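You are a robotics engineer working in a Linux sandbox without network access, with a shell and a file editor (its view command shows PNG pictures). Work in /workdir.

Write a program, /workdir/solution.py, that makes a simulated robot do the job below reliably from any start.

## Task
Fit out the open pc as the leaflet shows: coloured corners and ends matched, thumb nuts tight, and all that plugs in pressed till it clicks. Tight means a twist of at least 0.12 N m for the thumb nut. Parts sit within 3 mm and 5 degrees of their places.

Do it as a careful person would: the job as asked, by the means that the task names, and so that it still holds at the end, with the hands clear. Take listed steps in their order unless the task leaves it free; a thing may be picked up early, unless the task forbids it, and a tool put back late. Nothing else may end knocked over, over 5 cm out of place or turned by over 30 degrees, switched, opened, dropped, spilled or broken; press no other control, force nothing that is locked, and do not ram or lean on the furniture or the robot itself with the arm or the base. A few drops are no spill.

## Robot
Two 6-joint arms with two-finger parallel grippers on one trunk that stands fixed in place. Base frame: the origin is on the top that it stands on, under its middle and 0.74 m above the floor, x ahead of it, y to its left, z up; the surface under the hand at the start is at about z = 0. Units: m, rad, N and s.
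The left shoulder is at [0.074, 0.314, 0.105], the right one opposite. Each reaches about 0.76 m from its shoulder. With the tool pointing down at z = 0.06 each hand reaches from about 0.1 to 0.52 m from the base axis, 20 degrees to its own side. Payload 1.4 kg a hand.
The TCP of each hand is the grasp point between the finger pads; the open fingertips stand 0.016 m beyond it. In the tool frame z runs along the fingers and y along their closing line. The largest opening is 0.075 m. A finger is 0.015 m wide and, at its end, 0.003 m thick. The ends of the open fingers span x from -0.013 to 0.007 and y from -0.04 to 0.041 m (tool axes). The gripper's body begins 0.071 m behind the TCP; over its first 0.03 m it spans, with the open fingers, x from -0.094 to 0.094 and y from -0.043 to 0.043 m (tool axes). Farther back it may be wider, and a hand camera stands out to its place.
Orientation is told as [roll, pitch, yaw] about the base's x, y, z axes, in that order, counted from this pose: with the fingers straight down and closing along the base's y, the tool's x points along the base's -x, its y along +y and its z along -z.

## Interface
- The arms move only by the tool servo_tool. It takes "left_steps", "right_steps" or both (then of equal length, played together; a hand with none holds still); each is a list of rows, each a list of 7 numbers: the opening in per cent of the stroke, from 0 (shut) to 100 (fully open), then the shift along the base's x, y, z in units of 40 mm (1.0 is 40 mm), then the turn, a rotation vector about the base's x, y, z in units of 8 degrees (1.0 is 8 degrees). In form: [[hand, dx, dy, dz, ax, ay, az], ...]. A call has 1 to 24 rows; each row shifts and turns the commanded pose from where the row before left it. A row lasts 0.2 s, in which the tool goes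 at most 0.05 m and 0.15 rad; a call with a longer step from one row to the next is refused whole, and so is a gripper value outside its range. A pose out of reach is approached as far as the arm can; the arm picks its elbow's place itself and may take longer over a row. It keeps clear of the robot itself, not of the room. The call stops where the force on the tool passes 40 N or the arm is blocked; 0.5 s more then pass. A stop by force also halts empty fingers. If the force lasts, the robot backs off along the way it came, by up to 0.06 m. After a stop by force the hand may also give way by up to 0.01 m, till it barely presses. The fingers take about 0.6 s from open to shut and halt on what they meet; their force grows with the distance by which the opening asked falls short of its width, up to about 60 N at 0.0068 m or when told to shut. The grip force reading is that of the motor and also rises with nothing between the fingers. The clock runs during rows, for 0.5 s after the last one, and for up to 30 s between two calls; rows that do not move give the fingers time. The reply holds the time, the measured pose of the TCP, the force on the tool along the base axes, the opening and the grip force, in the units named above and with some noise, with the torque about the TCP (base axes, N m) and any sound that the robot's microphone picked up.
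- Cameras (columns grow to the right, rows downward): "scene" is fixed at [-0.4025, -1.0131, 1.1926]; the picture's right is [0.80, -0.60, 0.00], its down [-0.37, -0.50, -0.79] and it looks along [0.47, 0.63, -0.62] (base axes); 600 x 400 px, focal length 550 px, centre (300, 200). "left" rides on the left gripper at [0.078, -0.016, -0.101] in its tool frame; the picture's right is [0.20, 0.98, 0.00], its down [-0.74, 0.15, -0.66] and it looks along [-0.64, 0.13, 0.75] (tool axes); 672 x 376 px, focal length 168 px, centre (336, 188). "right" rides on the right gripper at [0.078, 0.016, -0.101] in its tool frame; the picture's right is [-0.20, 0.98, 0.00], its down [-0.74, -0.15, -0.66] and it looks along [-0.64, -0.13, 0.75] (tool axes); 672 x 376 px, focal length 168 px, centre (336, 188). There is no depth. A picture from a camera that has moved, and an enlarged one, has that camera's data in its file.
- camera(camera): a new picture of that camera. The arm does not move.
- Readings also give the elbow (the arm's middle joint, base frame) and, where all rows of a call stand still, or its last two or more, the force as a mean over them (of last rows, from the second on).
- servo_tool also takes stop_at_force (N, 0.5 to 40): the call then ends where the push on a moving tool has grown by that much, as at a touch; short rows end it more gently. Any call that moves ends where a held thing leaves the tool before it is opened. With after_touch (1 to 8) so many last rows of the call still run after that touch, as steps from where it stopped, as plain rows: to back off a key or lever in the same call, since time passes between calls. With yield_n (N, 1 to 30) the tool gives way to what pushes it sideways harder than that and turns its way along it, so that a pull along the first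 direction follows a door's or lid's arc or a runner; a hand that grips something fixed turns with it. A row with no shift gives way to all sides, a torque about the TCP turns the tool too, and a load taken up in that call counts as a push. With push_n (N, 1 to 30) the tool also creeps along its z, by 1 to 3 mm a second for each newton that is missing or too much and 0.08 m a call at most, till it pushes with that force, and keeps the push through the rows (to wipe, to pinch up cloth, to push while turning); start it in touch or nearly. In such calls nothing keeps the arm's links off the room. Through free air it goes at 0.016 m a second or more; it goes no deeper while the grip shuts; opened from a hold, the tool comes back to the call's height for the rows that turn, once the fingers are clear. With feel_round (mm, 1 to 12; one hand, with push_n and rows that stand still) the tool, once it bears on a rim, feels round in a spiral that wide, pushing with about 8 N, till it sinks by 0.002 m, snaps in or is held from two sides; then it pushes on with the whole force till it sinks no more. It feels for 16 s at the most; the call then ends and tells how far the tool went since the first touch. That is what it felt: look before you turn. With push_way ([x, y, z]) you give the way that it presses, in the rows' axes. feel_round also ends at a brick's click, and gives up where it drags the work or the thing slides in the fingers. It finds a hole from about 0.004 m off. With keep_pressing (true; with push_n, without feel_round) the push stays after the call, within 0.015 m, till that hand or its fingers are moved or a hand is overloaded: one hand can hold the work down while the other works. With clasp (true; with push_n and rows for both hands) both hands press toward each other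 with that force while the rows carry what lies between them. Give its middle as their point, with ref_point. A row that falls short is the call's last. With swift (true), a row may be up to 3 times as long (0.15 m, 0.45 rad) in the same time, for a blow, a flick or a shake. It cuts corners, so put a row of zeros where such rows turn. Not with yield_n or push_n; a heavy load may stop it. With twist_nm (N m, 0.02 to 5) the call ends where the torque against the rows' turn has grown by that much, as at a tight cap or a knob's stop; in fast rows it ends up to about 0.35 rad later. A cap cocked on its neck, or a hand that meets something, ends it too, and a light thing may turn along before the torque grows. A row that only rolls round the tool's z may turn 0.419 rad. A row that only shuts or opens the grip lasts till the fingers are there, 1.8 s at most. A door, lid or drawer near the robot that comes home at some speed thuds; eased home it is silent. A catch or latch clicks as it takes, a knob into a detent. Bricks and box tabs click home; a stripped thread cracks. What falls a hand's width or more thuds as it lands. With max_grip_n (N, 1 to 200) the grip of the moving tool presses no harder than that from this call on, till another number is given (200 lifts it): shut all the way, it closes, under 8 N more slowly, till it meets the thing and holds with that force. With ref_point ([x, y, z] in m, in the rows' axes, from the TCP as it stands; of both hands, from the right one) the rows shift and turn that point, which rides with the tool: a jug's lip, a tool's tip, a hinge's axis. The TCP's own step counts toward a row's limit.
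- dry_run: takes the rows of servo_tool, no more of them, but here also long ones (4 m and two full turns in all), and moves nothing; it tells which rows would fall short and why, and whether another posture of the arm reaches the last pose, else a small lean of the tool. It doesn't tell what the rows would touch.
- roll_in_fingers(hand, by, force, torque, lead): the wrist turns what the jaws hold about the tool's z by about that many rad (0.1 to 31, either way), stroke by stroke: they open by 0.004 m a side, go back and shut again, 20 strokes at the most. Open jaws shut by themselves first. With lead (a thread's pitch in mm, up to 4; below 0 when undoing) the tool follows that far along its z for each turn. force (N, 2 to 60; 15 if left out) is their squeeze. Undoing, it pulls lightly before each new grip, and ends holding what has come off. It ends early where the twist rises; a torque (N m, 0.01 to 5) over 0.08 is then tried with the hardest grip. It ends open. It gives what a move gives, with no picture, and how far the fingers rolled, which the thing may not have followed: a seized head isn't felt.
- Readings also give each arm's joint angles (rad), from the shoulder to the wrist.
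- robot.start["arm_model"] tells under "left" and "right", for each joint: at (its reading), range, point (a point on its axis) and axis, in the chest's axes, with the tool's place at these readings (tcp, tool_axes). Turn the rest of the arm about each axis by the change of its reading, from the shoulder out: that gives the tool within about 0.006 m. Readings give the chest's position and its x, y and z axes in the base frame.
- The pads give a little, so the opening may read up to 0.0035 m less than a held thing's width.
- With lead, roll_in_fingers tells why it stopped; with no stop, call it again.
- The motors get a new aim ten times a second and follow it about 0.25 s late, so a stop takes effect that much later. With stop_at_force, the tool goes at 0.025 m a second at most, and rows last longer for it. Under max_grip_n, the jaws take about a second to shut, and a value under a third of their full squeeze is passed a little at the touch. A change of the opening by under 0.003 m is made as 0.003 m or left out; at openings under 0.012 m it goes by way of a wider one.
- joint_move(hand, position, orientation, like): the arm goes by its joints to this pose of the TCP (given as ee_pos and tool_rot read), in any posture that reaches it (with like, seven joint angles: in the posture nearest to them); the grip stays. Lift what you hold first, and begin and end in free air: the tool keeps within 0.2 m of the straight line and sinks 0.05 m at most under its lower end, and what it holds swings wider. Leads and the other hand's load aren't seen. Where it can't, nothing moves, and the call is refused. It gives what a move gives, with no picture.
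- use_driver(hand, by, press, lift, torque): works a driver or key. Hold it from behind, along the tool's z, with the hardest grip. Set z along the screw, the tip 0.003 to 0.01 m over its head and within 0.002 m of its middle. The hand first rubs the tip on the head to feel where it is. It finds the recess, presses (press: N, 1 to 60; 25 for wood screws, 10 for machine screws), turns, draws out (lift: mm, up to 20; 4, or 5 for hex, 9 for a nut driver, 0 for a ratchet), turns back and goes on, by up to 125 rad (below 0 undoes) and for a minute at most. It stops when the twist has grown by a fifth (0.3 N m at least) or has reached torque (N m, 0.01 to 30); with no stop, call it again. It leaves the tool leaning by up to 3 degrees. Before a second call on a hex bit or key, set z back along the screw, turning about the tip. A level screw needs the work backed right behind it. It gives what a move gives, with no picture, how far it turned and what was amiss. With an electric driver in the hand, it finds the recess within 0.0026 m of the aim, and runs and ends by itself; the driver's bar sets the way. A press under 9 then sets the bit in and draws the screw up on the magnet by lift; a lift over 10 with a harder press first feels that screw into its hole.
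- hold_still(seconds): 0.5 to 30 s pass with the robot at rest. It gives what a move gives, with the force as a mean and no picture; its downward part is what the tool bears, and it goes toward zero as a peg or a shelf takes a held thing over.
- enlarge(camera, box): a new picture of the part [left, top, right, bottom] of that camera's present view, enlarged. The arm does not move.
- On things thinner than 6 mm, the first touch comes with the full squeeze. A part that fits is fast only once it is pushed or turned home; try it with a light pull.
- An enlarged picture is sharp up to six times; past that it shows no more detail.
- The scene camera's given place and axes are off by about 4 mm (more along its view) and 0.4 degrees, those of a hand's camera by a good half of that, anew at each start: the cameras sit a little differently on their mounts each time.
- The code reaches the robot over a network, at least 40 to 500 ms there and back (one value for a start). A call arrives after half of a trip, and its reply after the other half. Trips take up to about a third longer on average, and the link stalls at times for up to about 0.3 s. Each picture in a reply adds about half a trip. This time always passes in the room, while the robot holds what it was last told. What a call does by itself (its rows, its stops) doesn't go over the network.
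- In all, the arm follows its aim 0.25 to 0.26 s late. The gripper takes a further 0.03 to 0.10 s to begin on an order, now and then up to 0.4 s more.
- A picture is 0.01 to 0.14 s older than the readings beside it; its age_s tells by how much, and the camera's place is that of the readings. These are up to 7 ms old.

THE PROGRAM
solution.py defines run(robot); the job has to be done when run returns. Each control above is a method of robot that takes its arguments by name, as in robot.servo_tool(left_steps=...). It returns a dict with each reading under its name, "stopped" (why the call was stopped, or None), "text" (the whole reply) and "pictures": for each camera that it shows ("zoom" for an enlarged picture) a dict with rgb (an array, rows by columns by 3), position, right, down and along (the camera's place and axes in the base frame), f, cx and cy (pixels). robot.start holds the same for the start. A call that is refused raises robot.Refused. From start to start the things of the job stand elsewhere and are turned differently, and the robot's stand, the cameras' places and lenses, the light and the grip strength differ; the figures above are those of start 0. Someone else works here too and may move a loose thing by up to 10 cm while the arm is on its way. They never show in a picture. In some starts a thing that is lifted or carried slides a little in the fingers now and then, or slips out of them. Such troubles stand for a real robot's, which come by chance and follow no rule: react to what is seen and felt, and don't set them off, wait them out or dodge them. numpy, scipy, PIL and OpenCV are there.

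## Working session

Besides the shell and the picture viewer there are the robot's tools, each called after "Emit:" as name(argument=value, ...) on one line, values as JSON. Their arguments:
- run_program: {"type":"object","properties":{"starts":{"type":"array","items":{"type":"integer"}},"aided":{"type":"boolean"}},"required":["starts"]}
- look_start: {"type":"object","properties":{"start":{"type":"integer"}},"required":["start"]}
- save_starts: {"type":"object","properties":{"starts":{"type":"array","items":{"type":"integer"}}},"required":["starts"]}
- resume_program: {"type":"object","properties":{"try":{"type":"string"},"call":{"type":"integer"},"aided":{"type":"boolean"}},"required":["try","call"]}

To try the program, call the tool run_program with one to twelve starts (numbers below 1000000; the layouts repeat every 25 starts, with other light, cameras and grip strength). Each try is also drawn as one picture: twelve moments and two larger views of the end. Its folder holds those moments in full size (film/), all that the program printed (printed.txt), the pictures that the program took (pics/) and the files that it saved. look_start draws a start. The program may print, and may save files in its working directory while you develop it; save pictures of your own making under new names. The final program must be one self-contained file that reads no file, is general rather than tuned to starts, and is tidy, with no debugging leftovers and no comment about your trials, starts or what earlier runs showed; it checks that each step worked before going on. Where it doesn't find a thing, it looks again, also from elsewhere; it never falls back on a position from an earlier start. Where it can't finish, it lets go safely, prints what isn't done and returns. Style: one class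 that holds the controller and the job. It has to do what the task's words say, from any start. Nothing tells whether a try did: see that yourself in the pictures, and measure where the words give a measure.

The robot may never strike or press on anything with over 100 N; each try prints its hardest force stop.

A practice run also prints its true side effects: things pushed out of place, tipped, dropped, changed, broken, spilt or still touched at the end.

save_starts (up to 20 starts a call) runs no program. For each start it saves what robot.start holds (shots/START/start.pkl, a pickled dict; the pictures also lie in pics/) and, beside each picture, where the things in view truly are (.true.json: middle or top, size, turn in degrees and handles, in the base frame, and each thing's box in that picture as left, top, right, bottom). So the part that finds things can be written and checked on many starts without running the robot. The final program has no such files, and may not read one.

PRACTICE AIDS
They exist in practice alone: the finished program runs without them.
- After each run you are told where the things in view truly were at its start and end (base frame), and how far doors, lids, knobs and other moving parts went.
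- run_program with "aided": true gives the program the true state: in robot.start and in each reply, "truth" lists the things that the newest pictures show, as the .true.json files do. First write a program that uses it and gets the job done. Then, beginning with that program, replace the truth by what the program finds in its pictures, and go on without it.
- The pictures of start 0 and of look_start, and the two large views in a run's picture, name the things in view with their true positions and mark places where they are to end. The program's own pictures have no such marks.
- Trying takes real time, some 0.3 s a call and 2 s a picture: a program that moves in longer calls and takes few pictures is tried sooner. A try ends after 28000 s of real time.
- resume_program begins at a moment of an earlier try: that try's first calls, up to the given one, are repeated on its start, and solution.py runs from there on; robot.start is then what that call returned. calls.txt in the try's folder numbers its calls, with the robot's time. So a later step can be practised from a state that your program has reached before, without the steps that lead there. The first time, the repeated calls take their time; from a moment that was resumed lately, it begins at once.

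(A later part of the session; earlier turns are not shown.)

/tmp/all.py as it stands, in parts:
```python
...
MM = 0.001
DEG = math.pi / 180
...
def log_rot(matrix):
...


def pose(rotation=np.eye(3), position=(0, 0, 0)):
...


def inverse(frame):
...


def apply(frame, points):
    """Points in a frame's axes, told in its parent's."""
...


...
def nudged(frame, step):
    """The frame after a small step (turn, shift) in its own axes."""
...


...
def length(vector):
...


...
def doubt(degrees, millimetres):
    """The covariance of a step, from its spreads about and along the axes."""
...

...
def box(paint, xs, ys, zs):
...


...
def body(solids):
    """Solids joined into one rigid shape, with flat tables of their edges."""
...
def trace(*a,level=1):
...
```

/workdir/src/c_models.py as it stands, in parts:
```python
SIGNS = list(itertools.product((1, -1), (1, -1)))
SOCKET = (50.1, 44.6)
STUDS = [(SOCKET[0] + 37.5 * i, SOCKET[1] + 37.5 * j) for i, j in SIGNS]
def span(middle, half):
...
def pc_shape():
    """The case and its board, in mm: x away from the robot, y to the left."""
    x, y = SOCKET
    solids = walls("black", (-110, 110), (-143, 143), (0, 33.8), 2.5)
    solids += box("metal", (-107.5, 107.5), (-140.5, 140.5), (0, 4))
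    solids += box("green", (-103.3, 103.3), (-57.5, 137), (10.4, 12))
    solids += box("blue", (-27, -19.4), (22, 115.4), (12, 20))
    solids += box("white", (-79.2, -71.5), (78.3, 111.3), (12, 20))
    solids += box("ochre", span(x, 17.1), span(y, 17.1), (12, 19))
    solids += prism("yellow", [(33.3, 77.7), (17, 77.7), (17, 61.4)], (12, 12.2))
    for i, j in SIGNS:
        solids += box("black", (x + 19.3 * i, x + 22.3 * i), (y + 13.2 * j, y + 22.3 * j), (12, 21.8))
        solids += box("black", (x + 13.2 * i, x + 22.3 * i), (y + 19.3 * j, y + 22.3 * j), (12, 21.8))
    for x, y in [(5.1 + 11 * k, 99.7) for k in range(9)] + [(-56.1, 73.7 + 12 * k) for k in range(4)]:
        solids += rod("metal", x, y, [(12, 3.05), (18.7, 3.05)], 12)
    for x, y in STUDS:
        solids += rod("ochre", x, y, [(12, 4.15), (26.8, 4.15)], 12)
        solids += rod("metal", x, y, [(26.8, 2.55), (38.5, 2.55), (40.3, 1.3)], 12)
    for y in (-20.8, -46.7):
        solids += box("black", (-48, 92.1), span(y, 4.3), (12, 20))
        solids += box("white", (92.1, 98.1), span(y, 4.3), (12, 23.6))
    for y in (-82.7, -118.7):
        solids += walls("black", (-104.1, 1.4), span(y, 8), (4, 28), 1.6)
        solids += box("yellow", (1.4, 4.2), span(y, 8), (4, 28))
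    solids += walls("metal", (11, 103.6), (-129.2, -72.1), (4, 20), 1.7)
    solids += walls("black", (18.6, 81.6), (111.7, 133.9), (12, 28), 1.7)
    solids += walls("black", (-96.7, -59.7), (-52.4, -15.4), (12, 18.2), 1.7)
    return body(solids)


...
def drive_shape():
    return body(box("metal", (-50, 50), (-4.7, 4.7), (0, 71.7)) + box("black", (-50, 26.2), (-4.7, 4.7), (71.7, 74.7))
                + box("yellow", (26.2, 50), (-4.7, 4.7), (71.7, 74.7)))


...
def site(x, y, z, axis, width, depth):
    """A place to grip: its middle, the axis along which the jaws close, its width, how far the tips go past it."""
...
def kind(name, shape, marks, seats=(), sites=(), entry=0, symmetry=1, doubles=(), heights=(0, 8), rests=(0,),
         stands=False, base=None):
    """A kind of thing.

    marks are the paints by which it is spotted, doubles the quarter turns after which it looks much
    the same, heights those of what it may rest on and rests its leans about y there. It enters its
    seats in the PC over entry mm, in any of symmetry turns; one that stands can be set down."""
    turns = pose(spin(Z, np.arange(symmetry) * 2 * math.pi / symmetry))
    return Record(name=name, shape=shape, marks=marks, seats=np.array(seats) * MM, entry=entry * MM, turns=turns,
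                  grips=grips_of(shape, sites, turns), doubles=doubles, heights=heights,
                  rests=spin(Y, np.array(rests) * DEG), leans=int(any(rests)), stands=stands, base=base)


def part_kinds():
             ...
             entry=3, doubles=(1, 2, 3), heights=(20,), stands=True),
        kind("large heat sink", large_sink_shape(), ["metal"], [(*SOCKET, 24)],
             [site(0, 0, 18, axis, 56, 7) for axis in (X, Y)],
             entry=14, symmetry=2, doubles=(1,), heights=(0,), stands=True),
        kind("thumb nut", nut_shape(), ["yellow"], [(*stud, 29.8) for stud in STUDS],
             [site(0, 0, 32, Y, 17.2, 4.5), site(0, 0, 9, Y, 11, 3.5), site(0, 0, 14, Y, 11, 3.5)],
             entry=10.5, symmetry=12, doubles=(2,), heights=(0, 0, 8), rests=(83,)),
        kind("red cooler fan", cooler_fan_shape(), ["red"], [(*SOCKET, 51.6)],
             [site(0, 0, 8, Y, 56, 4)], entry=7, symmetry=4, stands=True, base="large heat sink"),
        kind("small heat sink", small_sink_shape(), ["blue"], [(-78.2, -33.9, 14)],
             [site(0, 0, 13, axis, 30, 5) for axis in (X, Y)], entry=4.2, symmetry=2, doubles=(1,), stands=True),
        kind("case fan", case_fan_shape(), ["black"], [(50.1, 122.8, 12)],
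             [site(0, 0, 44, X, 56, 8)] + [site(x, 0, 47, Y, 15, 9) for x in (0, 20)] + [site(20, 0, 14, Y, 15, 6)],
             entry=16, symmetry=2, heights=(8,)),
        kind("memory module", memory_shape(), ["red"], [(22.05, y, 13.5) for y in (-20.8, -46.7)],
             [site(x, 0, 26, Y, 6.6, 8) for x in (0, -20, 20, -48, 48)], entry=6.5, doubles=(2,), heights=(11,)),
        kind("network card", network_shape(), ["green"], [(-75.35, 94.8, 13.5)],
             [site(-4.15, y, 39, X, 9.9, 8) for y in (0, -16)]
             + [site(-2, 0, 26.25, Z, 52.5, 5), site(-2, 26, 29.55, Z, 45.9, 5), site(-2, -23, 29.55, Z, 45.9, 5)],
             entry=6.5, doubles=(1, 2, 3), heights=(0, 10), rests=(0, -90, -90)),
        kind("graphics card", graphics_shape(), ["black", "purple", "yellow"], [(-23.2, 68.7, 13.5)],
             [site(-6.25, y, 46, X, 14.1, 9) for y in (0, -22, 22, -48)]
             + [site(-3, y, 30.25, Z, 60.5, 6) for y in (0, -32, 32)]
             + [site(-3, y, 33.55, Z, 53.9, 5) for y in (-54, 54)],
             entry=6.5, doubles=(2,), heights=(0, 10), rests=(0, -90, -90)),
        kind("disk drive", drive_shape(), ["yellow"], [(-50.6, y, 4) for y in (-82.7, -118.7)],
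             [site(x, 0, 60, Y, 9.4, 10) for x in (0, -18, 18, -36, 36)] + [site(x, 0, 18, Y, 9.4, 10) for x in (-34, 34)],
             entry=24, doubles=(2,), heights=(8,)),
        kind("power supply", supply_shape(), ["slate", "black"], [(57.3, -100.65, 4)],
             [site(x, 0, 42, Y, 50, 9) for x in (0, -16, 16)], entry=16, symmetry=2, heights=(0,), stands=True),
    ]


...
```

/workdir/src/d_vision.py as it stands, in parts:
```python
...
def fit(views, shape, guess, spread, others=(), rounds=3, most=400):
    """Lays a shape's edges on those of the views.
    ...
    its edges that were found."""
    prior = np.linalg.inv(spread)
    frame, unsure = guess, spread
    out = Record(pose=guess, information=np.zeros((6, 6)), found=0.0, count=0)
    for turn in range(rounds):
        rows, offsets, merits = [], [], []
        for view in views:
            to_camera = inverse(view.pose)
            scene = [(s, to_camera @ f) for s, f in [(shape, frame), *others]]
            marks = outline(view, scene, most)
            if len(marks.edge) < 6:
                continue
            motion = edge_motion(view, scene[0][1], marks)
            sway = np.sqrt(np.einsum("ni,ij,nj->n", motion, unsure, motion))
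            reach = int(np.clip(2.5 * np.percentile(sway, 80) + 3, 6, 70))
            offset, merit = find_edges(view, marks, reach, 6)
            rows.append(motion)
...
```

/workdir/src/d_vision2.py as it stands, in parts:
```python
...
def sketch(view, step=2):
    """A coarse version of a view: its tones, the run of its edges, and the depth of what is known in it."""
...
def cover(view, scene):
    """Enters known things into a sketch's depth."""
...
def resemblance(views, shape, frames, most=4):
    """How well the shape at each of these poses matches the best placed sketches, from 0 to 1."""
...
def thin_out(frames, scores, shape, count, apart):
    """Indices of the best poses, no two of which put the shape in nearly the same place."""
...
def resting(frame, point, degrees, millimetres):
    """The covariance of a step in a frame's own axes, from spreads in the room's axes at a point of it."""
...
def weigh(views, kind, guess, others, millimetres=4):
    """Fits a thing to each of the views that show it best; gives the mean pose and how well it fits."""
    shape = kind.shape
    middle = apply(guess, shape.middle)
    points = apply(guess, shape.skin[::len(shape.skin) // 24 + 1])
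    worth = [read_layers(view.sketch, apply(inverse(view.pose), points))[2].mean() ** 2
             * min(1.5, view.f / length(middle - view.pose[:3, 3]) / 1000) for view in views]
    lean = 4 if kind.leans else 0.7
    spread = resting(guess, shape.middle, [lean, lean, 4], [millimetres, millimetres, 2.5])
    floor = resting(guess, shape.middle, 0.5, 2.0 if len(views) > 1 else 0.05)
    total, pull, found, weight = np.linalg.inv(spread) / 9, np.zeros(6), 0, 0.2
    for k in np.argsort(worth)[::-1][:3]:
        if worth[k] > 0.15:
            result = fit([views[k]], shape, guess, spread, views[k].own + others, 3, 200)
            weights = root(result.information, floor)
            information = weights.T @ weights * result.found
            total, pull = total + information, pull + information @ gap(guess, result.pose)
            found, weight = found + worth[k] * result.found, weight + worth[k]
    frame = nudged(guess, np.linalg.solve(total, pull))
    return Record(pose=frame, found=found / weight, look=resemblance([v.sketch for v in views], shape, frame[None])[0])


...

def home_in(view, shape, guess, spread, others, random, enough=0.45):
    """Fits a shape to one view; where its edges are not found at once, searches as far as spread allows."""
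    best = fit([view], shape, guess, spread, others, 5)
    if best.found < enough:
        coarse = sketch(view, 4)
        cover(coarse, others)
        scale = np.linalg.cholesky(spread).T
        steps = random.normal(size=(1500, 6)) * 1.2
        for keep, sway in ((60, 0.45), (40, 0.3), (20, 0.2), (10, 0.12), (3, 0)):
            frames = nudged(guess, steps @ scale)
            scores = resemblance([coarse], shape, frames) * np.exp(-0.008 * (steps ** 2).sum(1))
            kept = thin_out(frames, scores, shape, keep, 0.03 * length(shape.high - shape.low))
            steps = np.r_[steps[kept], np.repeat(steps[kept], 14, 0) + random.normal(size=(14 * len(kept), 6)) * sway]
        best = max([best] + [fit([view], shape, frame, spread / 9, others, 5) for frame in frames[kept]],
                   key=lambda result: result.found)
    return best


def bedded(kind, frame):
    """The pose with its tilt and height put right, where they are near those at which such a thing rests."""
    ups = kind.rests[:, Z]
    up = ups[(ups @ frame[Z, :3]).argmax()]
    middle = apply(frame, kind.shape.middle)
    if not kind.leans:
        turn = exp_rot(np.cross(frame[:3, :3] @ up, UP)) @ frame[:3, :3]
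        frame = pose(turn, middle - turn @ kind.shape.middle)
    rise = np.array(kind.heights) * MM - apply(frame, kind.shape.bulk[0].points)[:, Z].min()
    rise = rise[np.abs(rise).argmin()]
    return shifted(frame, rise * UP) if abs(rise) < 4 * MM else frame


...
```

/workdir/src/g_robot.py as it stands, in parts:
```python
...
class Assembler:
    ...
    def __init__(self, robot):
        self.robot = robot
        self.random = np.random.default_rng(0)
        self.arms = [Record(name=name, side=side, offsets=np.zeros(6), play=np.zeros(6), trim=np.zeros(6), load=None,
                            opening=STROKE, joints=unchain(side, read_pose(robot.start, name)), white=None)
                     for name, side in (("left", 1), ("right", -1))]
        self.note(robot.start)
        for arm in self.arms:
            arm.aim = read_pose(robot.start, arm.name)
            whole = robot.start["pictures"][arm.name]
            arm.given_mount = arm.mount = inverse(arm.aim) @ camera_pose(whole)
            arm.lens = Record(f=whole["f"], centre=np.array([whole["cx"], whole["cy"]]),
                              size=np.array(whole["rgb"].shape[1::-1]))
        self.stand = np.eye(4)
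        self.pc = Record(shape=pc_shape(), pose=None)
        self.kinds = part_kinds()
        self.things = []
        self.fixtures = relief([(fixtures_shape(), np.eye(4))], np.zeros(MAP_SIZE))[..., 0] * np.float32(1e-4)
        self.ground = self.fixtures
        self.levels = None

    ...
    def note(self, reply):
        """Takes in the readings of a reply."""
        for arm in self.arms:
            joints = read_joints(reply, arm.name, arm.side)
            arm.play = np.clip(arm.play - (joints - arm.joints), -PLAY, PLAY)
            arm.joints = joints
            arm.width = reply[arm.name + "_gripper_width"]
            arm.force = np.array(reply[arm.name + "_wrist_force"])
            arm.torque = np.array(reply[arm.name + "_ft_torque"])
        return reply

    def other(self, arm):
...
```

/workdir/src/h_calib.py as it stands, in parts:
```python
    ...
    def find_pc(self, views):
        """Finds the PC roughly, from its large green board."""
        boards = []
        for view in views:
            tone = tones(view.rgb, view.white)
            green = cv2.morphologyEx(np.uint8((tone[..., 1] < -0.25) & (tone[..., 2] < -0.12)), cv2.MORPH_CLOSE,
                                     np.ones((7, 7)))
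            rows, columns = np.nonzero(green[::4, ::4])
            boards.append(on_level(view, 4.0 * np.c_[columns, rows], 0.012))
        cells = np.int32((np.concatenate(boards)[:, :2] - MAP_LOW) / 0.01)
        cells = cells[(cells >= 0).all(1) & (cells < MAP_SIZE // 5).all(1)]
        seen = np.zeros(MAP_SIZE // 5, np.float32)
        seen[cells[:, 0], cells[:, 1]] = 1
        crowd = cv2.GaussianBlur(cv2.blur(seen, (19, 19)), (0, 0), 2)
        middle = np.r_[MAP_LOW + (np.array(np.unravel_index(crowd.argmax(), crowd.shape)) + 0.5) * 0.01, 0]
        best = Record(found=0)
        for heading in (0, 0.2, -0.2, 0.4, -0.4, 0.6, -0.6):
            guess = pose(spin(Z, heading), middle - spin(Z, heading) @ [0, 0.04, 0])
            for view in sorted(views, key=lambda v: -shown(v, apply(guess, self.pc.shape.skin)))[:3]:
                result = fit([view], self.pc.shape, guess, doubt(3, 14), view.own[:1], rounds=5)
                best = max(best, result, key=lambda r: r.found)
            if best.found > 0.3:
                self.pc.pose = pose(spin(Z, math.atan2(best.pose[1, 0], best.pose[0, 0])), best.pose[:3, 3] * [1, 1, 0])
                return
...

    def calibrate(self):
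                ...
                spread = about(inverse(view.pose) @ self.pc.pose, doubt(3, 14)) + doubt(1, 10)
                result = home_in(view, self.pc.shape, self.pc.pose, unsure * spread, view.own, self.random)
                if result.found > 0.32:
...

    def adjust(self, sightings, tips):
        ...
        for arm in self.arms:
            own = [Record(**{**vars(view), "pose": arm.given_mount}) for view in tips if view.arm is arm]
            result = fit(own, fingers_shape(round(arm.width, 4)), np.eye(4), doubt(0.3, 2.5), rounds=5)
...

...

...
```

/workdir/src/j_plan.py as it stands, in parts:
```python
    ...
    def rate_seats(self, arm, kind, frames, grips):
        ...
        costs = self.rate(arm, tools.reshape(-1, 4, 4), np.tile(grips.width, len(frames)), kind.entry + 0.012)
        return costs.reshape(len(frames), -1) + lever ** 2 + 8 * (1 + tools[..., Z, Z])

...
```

View /tmp/b.png

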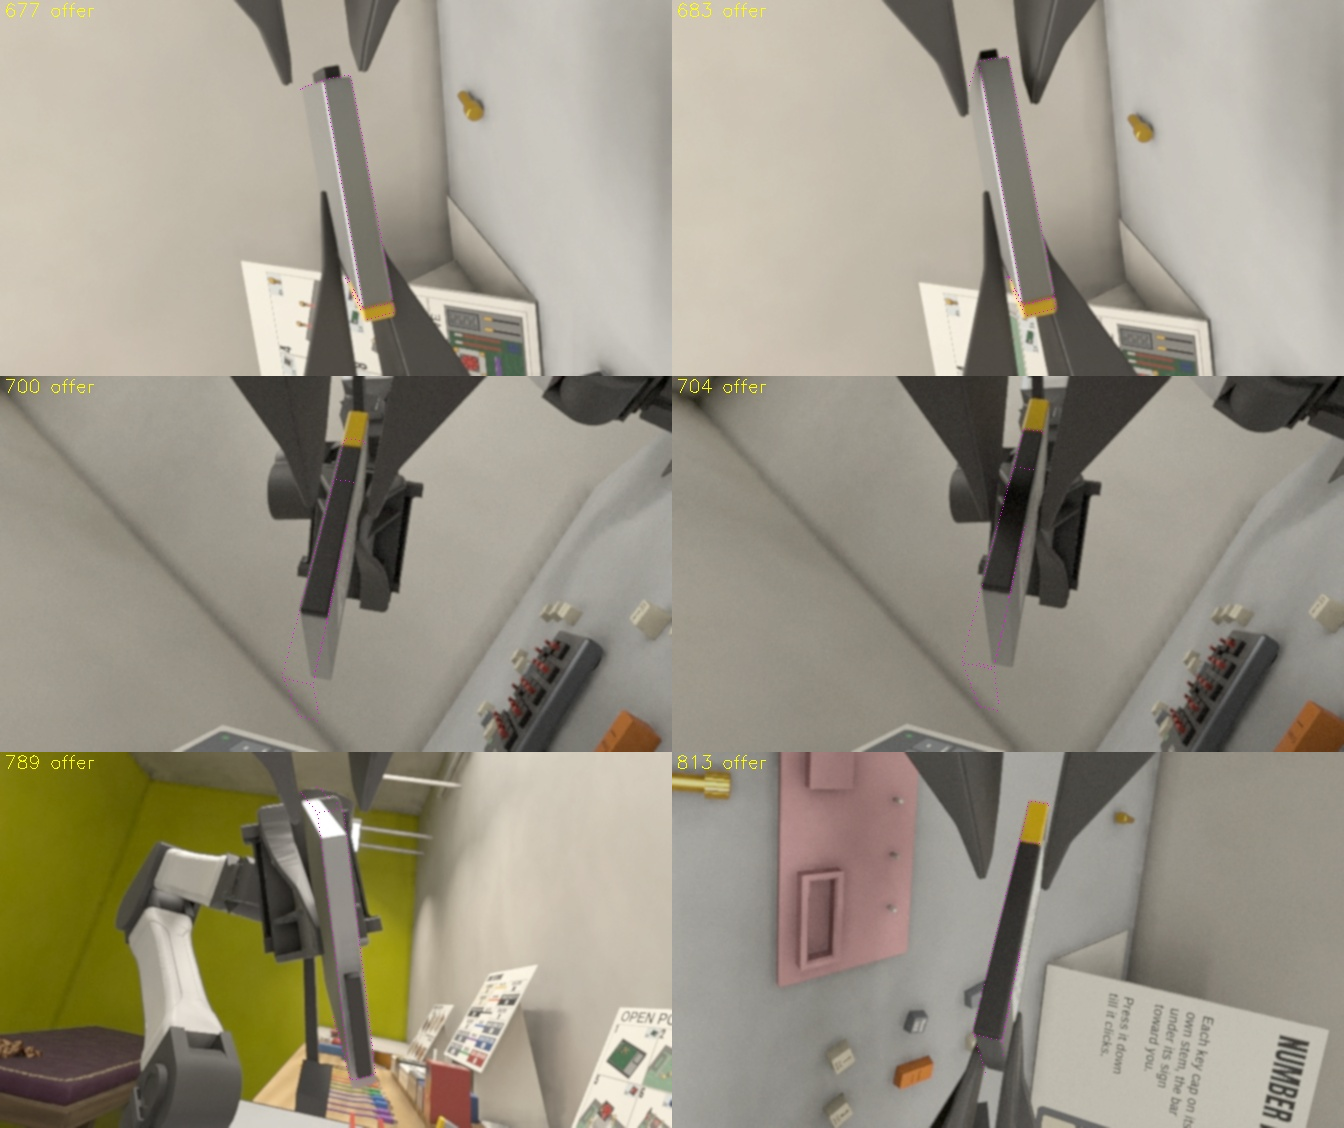

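```bash
cd /workdir; python3 dev/sh.py 027_start11 674 692 697 804 810 817
```

```text
6
```

View /tmp/b.png

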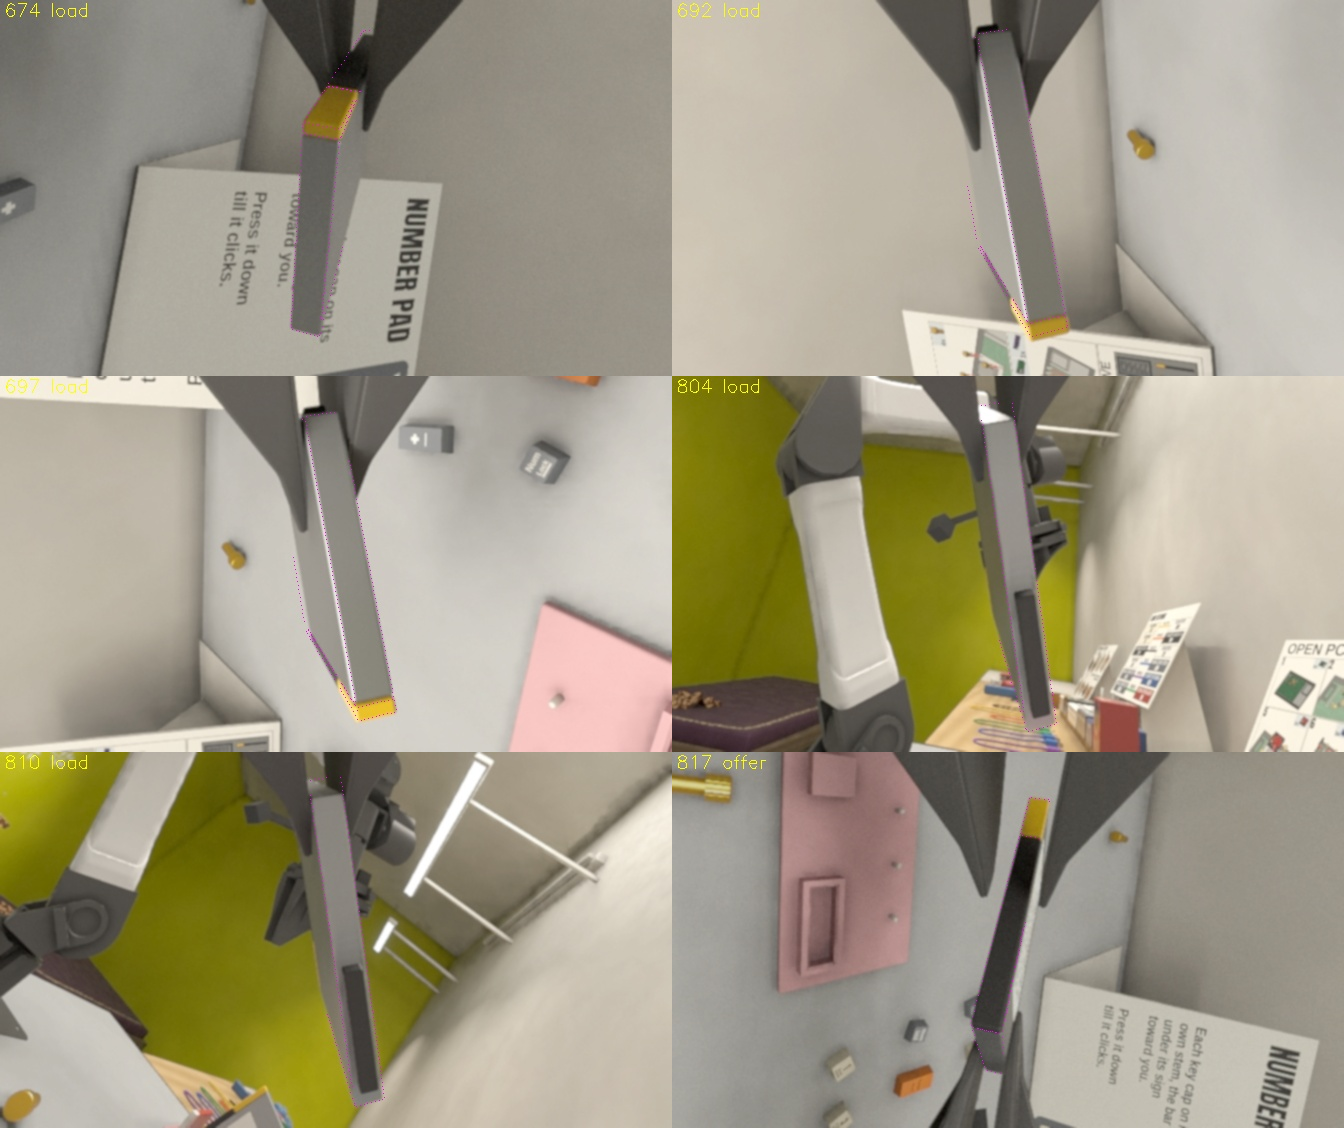

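```bash
cd /workdir
python3 - <<'E'
import re
def sub(f,a,b,n=1):
    s=open(f).read(); assert s.count(a)>=1,(f,a); open(f,'w').write(s.replace(a,b) if n==0 else s.replace(a,b,n))
# models
sub('src/c_models.py','''        solids += box("yellow", (1.4, 4.2), span(y, 8), (4, 28))
''','''        solids += box("yellow", (1.4, 4.2), span(y, 8), (4, 28))
        solids += box("black", (-102.5, -49), span(y, 6.4), (4, 9)) + box("black", (-4, -0.2), span(y, 6.4), (4, 9))
''')
sub('src/c_models.py','''    return body(box("metal", (-50, 50), (-4.7, 4.7), (0, 71.7)) + box("black", (-50, 26.2), (-4.7, 4.7), (71.7, 74.7))
                + box("yellow", (26.2, 50), (-4.7, 4.7), (71.7, 74.7)))''','''    solids = box("metal", (-50, 50), (-4.7, 4.7), (5, 71.7)) + box("black", (4, 44), (-2.7, 2.7), (0, 5))
    return body(solids + box("black", (-50, 26.2), (-4.7, 4.7), (71.7, 74.7))
                + box("yellow", (26.2, 50), (-4.7, 4.7), (71.7, 74.7)))''')
sub('src/c_models.py','''         stands=False, base=None):''','''         stands=False, base=None, force=6, clicks=False):''')
sub('src/c_models.py','''    seats in the PC over entry mm, in any of symmetry turns; one that stands can be set down."""''','''    seats in the PC, or on another part as its base, over entry mm, in any of symmetry turns, and is
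    pressed with up to force N. One that stands can be set down."""''')
sub('src/c_models.py','stands=stands, base=base)','stands=stands, base=base,\n                  force=force, clicks=clicks)')
sub('src/c_models.py','stands=True, base="large heat sink"),','stands=True, base="large heat sink",\n             force=FIRM, clicks=True),')
sub('src/c_models.py','[(-78.2, -33.9, 14)]','[(-78.2, -33.9, 13)]')
sub('src/c_models.py','entry=4.2, symmetry=2, doubles=(1,), stands=True),','entry=5.2, symmetry=2, doubles=(1,), stands=True,\n             force=FIRM, clicks=True),')
sub('src/c_models.py','entry=16, symmetry=2, heights=(8,)),','entry=16, symmetry=2, heights=(8,), force=FIRM),')
sub('src/c_models.py','entry=6.5, doubles=(2,), heights=(11,)),','entry=6.5, doubles=(2,), heights=(11,),\n             force=FIRM, clicks=True),')
sub('src/c_models.py','rests=(0, -90, -90)),','rests=(0, -90, -90), force=FIRM, clicks=True),',0)
sub('src/c_models.py','''[site(x, 0, 60, Y, 9.4, 10) for x in (0, -18, 18, -36, 36)] + [site(x, 0, 18, Y, 9.4, 10) for x in (-34, 34)],
             entry=24, doubles=(2,), heights=(8,)),''','''[site(x, 0, 58, Y, 9.4, 10) for x in (0, -16, 16, -32, 32)] + [site(x, 0, 24, Y, 9.4, 10) for x in (-30, 0, 30)],
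             entry=24, doubles=(2,), heights=(8,), force=FIRM),''')
sub('src/c_models.py','[(57.3, -100.65, 4)]','[(57.3, -100.65, 6)]')
sub('src/c_models.py','entry=16, symmetry=2, heights=(0,), stands=True),','entry=14, symmetry=2, heights=(0,), stands=True, force=FIRM),')
sub('src/c_models.py','SOCKET = (50.1, 44.6)','FIRM = 35.5    # N, a little under the force at which the arms stop by themselves\nSOCKET = (50.1, 44.6)')
# fit uses view.own
sub('src/d_vision.py','[(shape, frame), *others]]','[(shape, frame), *view.own, *others]]')
sub('src/d_vision2.py','views[k].own + others, 3, 200','others, 3, 200')
s=open('src/d_vision2.py').read()
a=s.index('def home_in'); b=s.index('def bedded')
s=s[:a]+'''def hunt(views, shape, guess, spread, others, random):
    """Searches the views for a shape as far as spread allows, and fits it."""
    coarse = [sketch(view, 4) for view in views]
    for view, own in zip(views, coarse):
        cover(own, view.own + others)
    scale = np.linalg.cholesky(spread).T
    steps = random.normal(size=(1500, 6)) * 1.2
    for keep, sway in ((60, 0.45), (40, 0.3), (20, 0.2), (10, 0.12), (3, 0)):
        frames = nudged(guess, steps @ scale)
        scores = resemblance(coarse, shape, frames) * np.exp(-0.008 * (steps ** 2).sum(1))
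        kept = thin_out(frames, scores, shape, keep, 0.03 * length(shape.high - shape.low))
        steps = np.r_[steps[kept], np.repeat(steps[kept], 14, 0) + random.normal(size=(14 * len(kept), 6)) * sway]
    return max((fit(views, shape, frame, spread / 9, others, 5) for frame in frames[kept]), key=lambda seen: seen.found)


def home_in(views, shape, guess, spread, others, random, enough=0.45, wider=1):
    """Fits a shape to the views; where its edges are not found at once, searches for a clearly better pose."""
    near = fit(views, shape, guess, spread, others, 5)
    if near.found >= enough:
        return near
    far = hunt(views, shape, guess, spread * wider ** 2, others, random)
    return far if far.found > 1.1 * near.found else near


def register(view, shape, frame, point, others, random):
    """Moves a view's camera so that a known shape shows in it at its pose, most truly near a point."""
    spread = resting(frame, apply(inverse(frame), point), [0.4, 0.4, 0.8], [3, 3, 2])
    seen = home_in([view], shape, frame, spread, others, random, 0.3, 1.5)
    shift = frame @ inverse(seen.pose)
    trace('   register', view.arm.name, 'found %.2f' % seen.found, log_rot(shift[:3, :3]) / DEG, (apply(shift, point) - point) / MM, level=1.5)  #dbg
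    view.pose, view.tool = shift @ view.pose, shift @ view.tool
    view.own = [(view.own[0][0], view.tool)] + view.own[1:]
    return seen.found


'''+s[b:]
open('src/d_vision2.py','w').write(s)
sub('src/h_calib.py','doubt(3, 14), view.own[:1], rounds=5)','doubt(3, 14), rounds=5)')
sub('src/h_calib.py','home_in(view, self.pc.shape, self.pc.pose, unsure * spread, view.own, self.random)','home_in([view], self.pc.shape, self.pc.pose, unsure * spread, [], self.random)')
sub('src/h_calib.py','"pose": arm.given_mount})','"pose": arm.given_mount, "own": []})')
sub('src/g_robot.py','''            arm.torque = np.array(reply[arm.name + "_ft_torque"])
''','''            arm.torque = np.array(reply[arm.name + "_ft_torque"])
        self.clicks += "snap" in str(reply.get("heard"))
''')
sub('src/g_robot.py','''        self.note(robot.start)
''','''        self.clicks = 0
        self.note(robot.start)
''')
sub('src/j_plan.py','+ lever ** 2 + 8 * (1 + tools[..., Z, Z])','+ (lever ** 2 + 8 * (1 + tools[..., Z, Z])) * (0.25 + kind.force / 48)')
E
grep -n "heard" runs/027_start11/printed.txt | head; grep -n "HEARD" runs/02*/printed.txt | head -20
```

```text
43:[548] HEARD {'heard': 'snap'}
44:[548] press 20 [-0.1  1.   0.6 -1.8 -0.4  0.5] F [-1.9  0.6 13.9] {'heard': 'snap'}
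70:[644] HEARD {'heard': 'snap'}
71:[644] press 30 [ 0.4  1.3  0.4 -4.6  0.9 -6. ] F [-0.5  2.  26.7] {'heard': 'snap'}
runs/023_start11/printed.txt:15:[269] HEARD {'heard': 'snap'}
runs/023_start11/printed.txt:81:[350] HEARD {'heard': 'snap'}
runs/023_start11/printed.txt:148:[559] HEARD {'heard': 'snap'}
runs/027_start11/printed.txt:43:[548] HEARD {'heard': 'snap'}
runs/027_start11/printed.txt:70:[644] HEARD {'heard': 'snap'}
```

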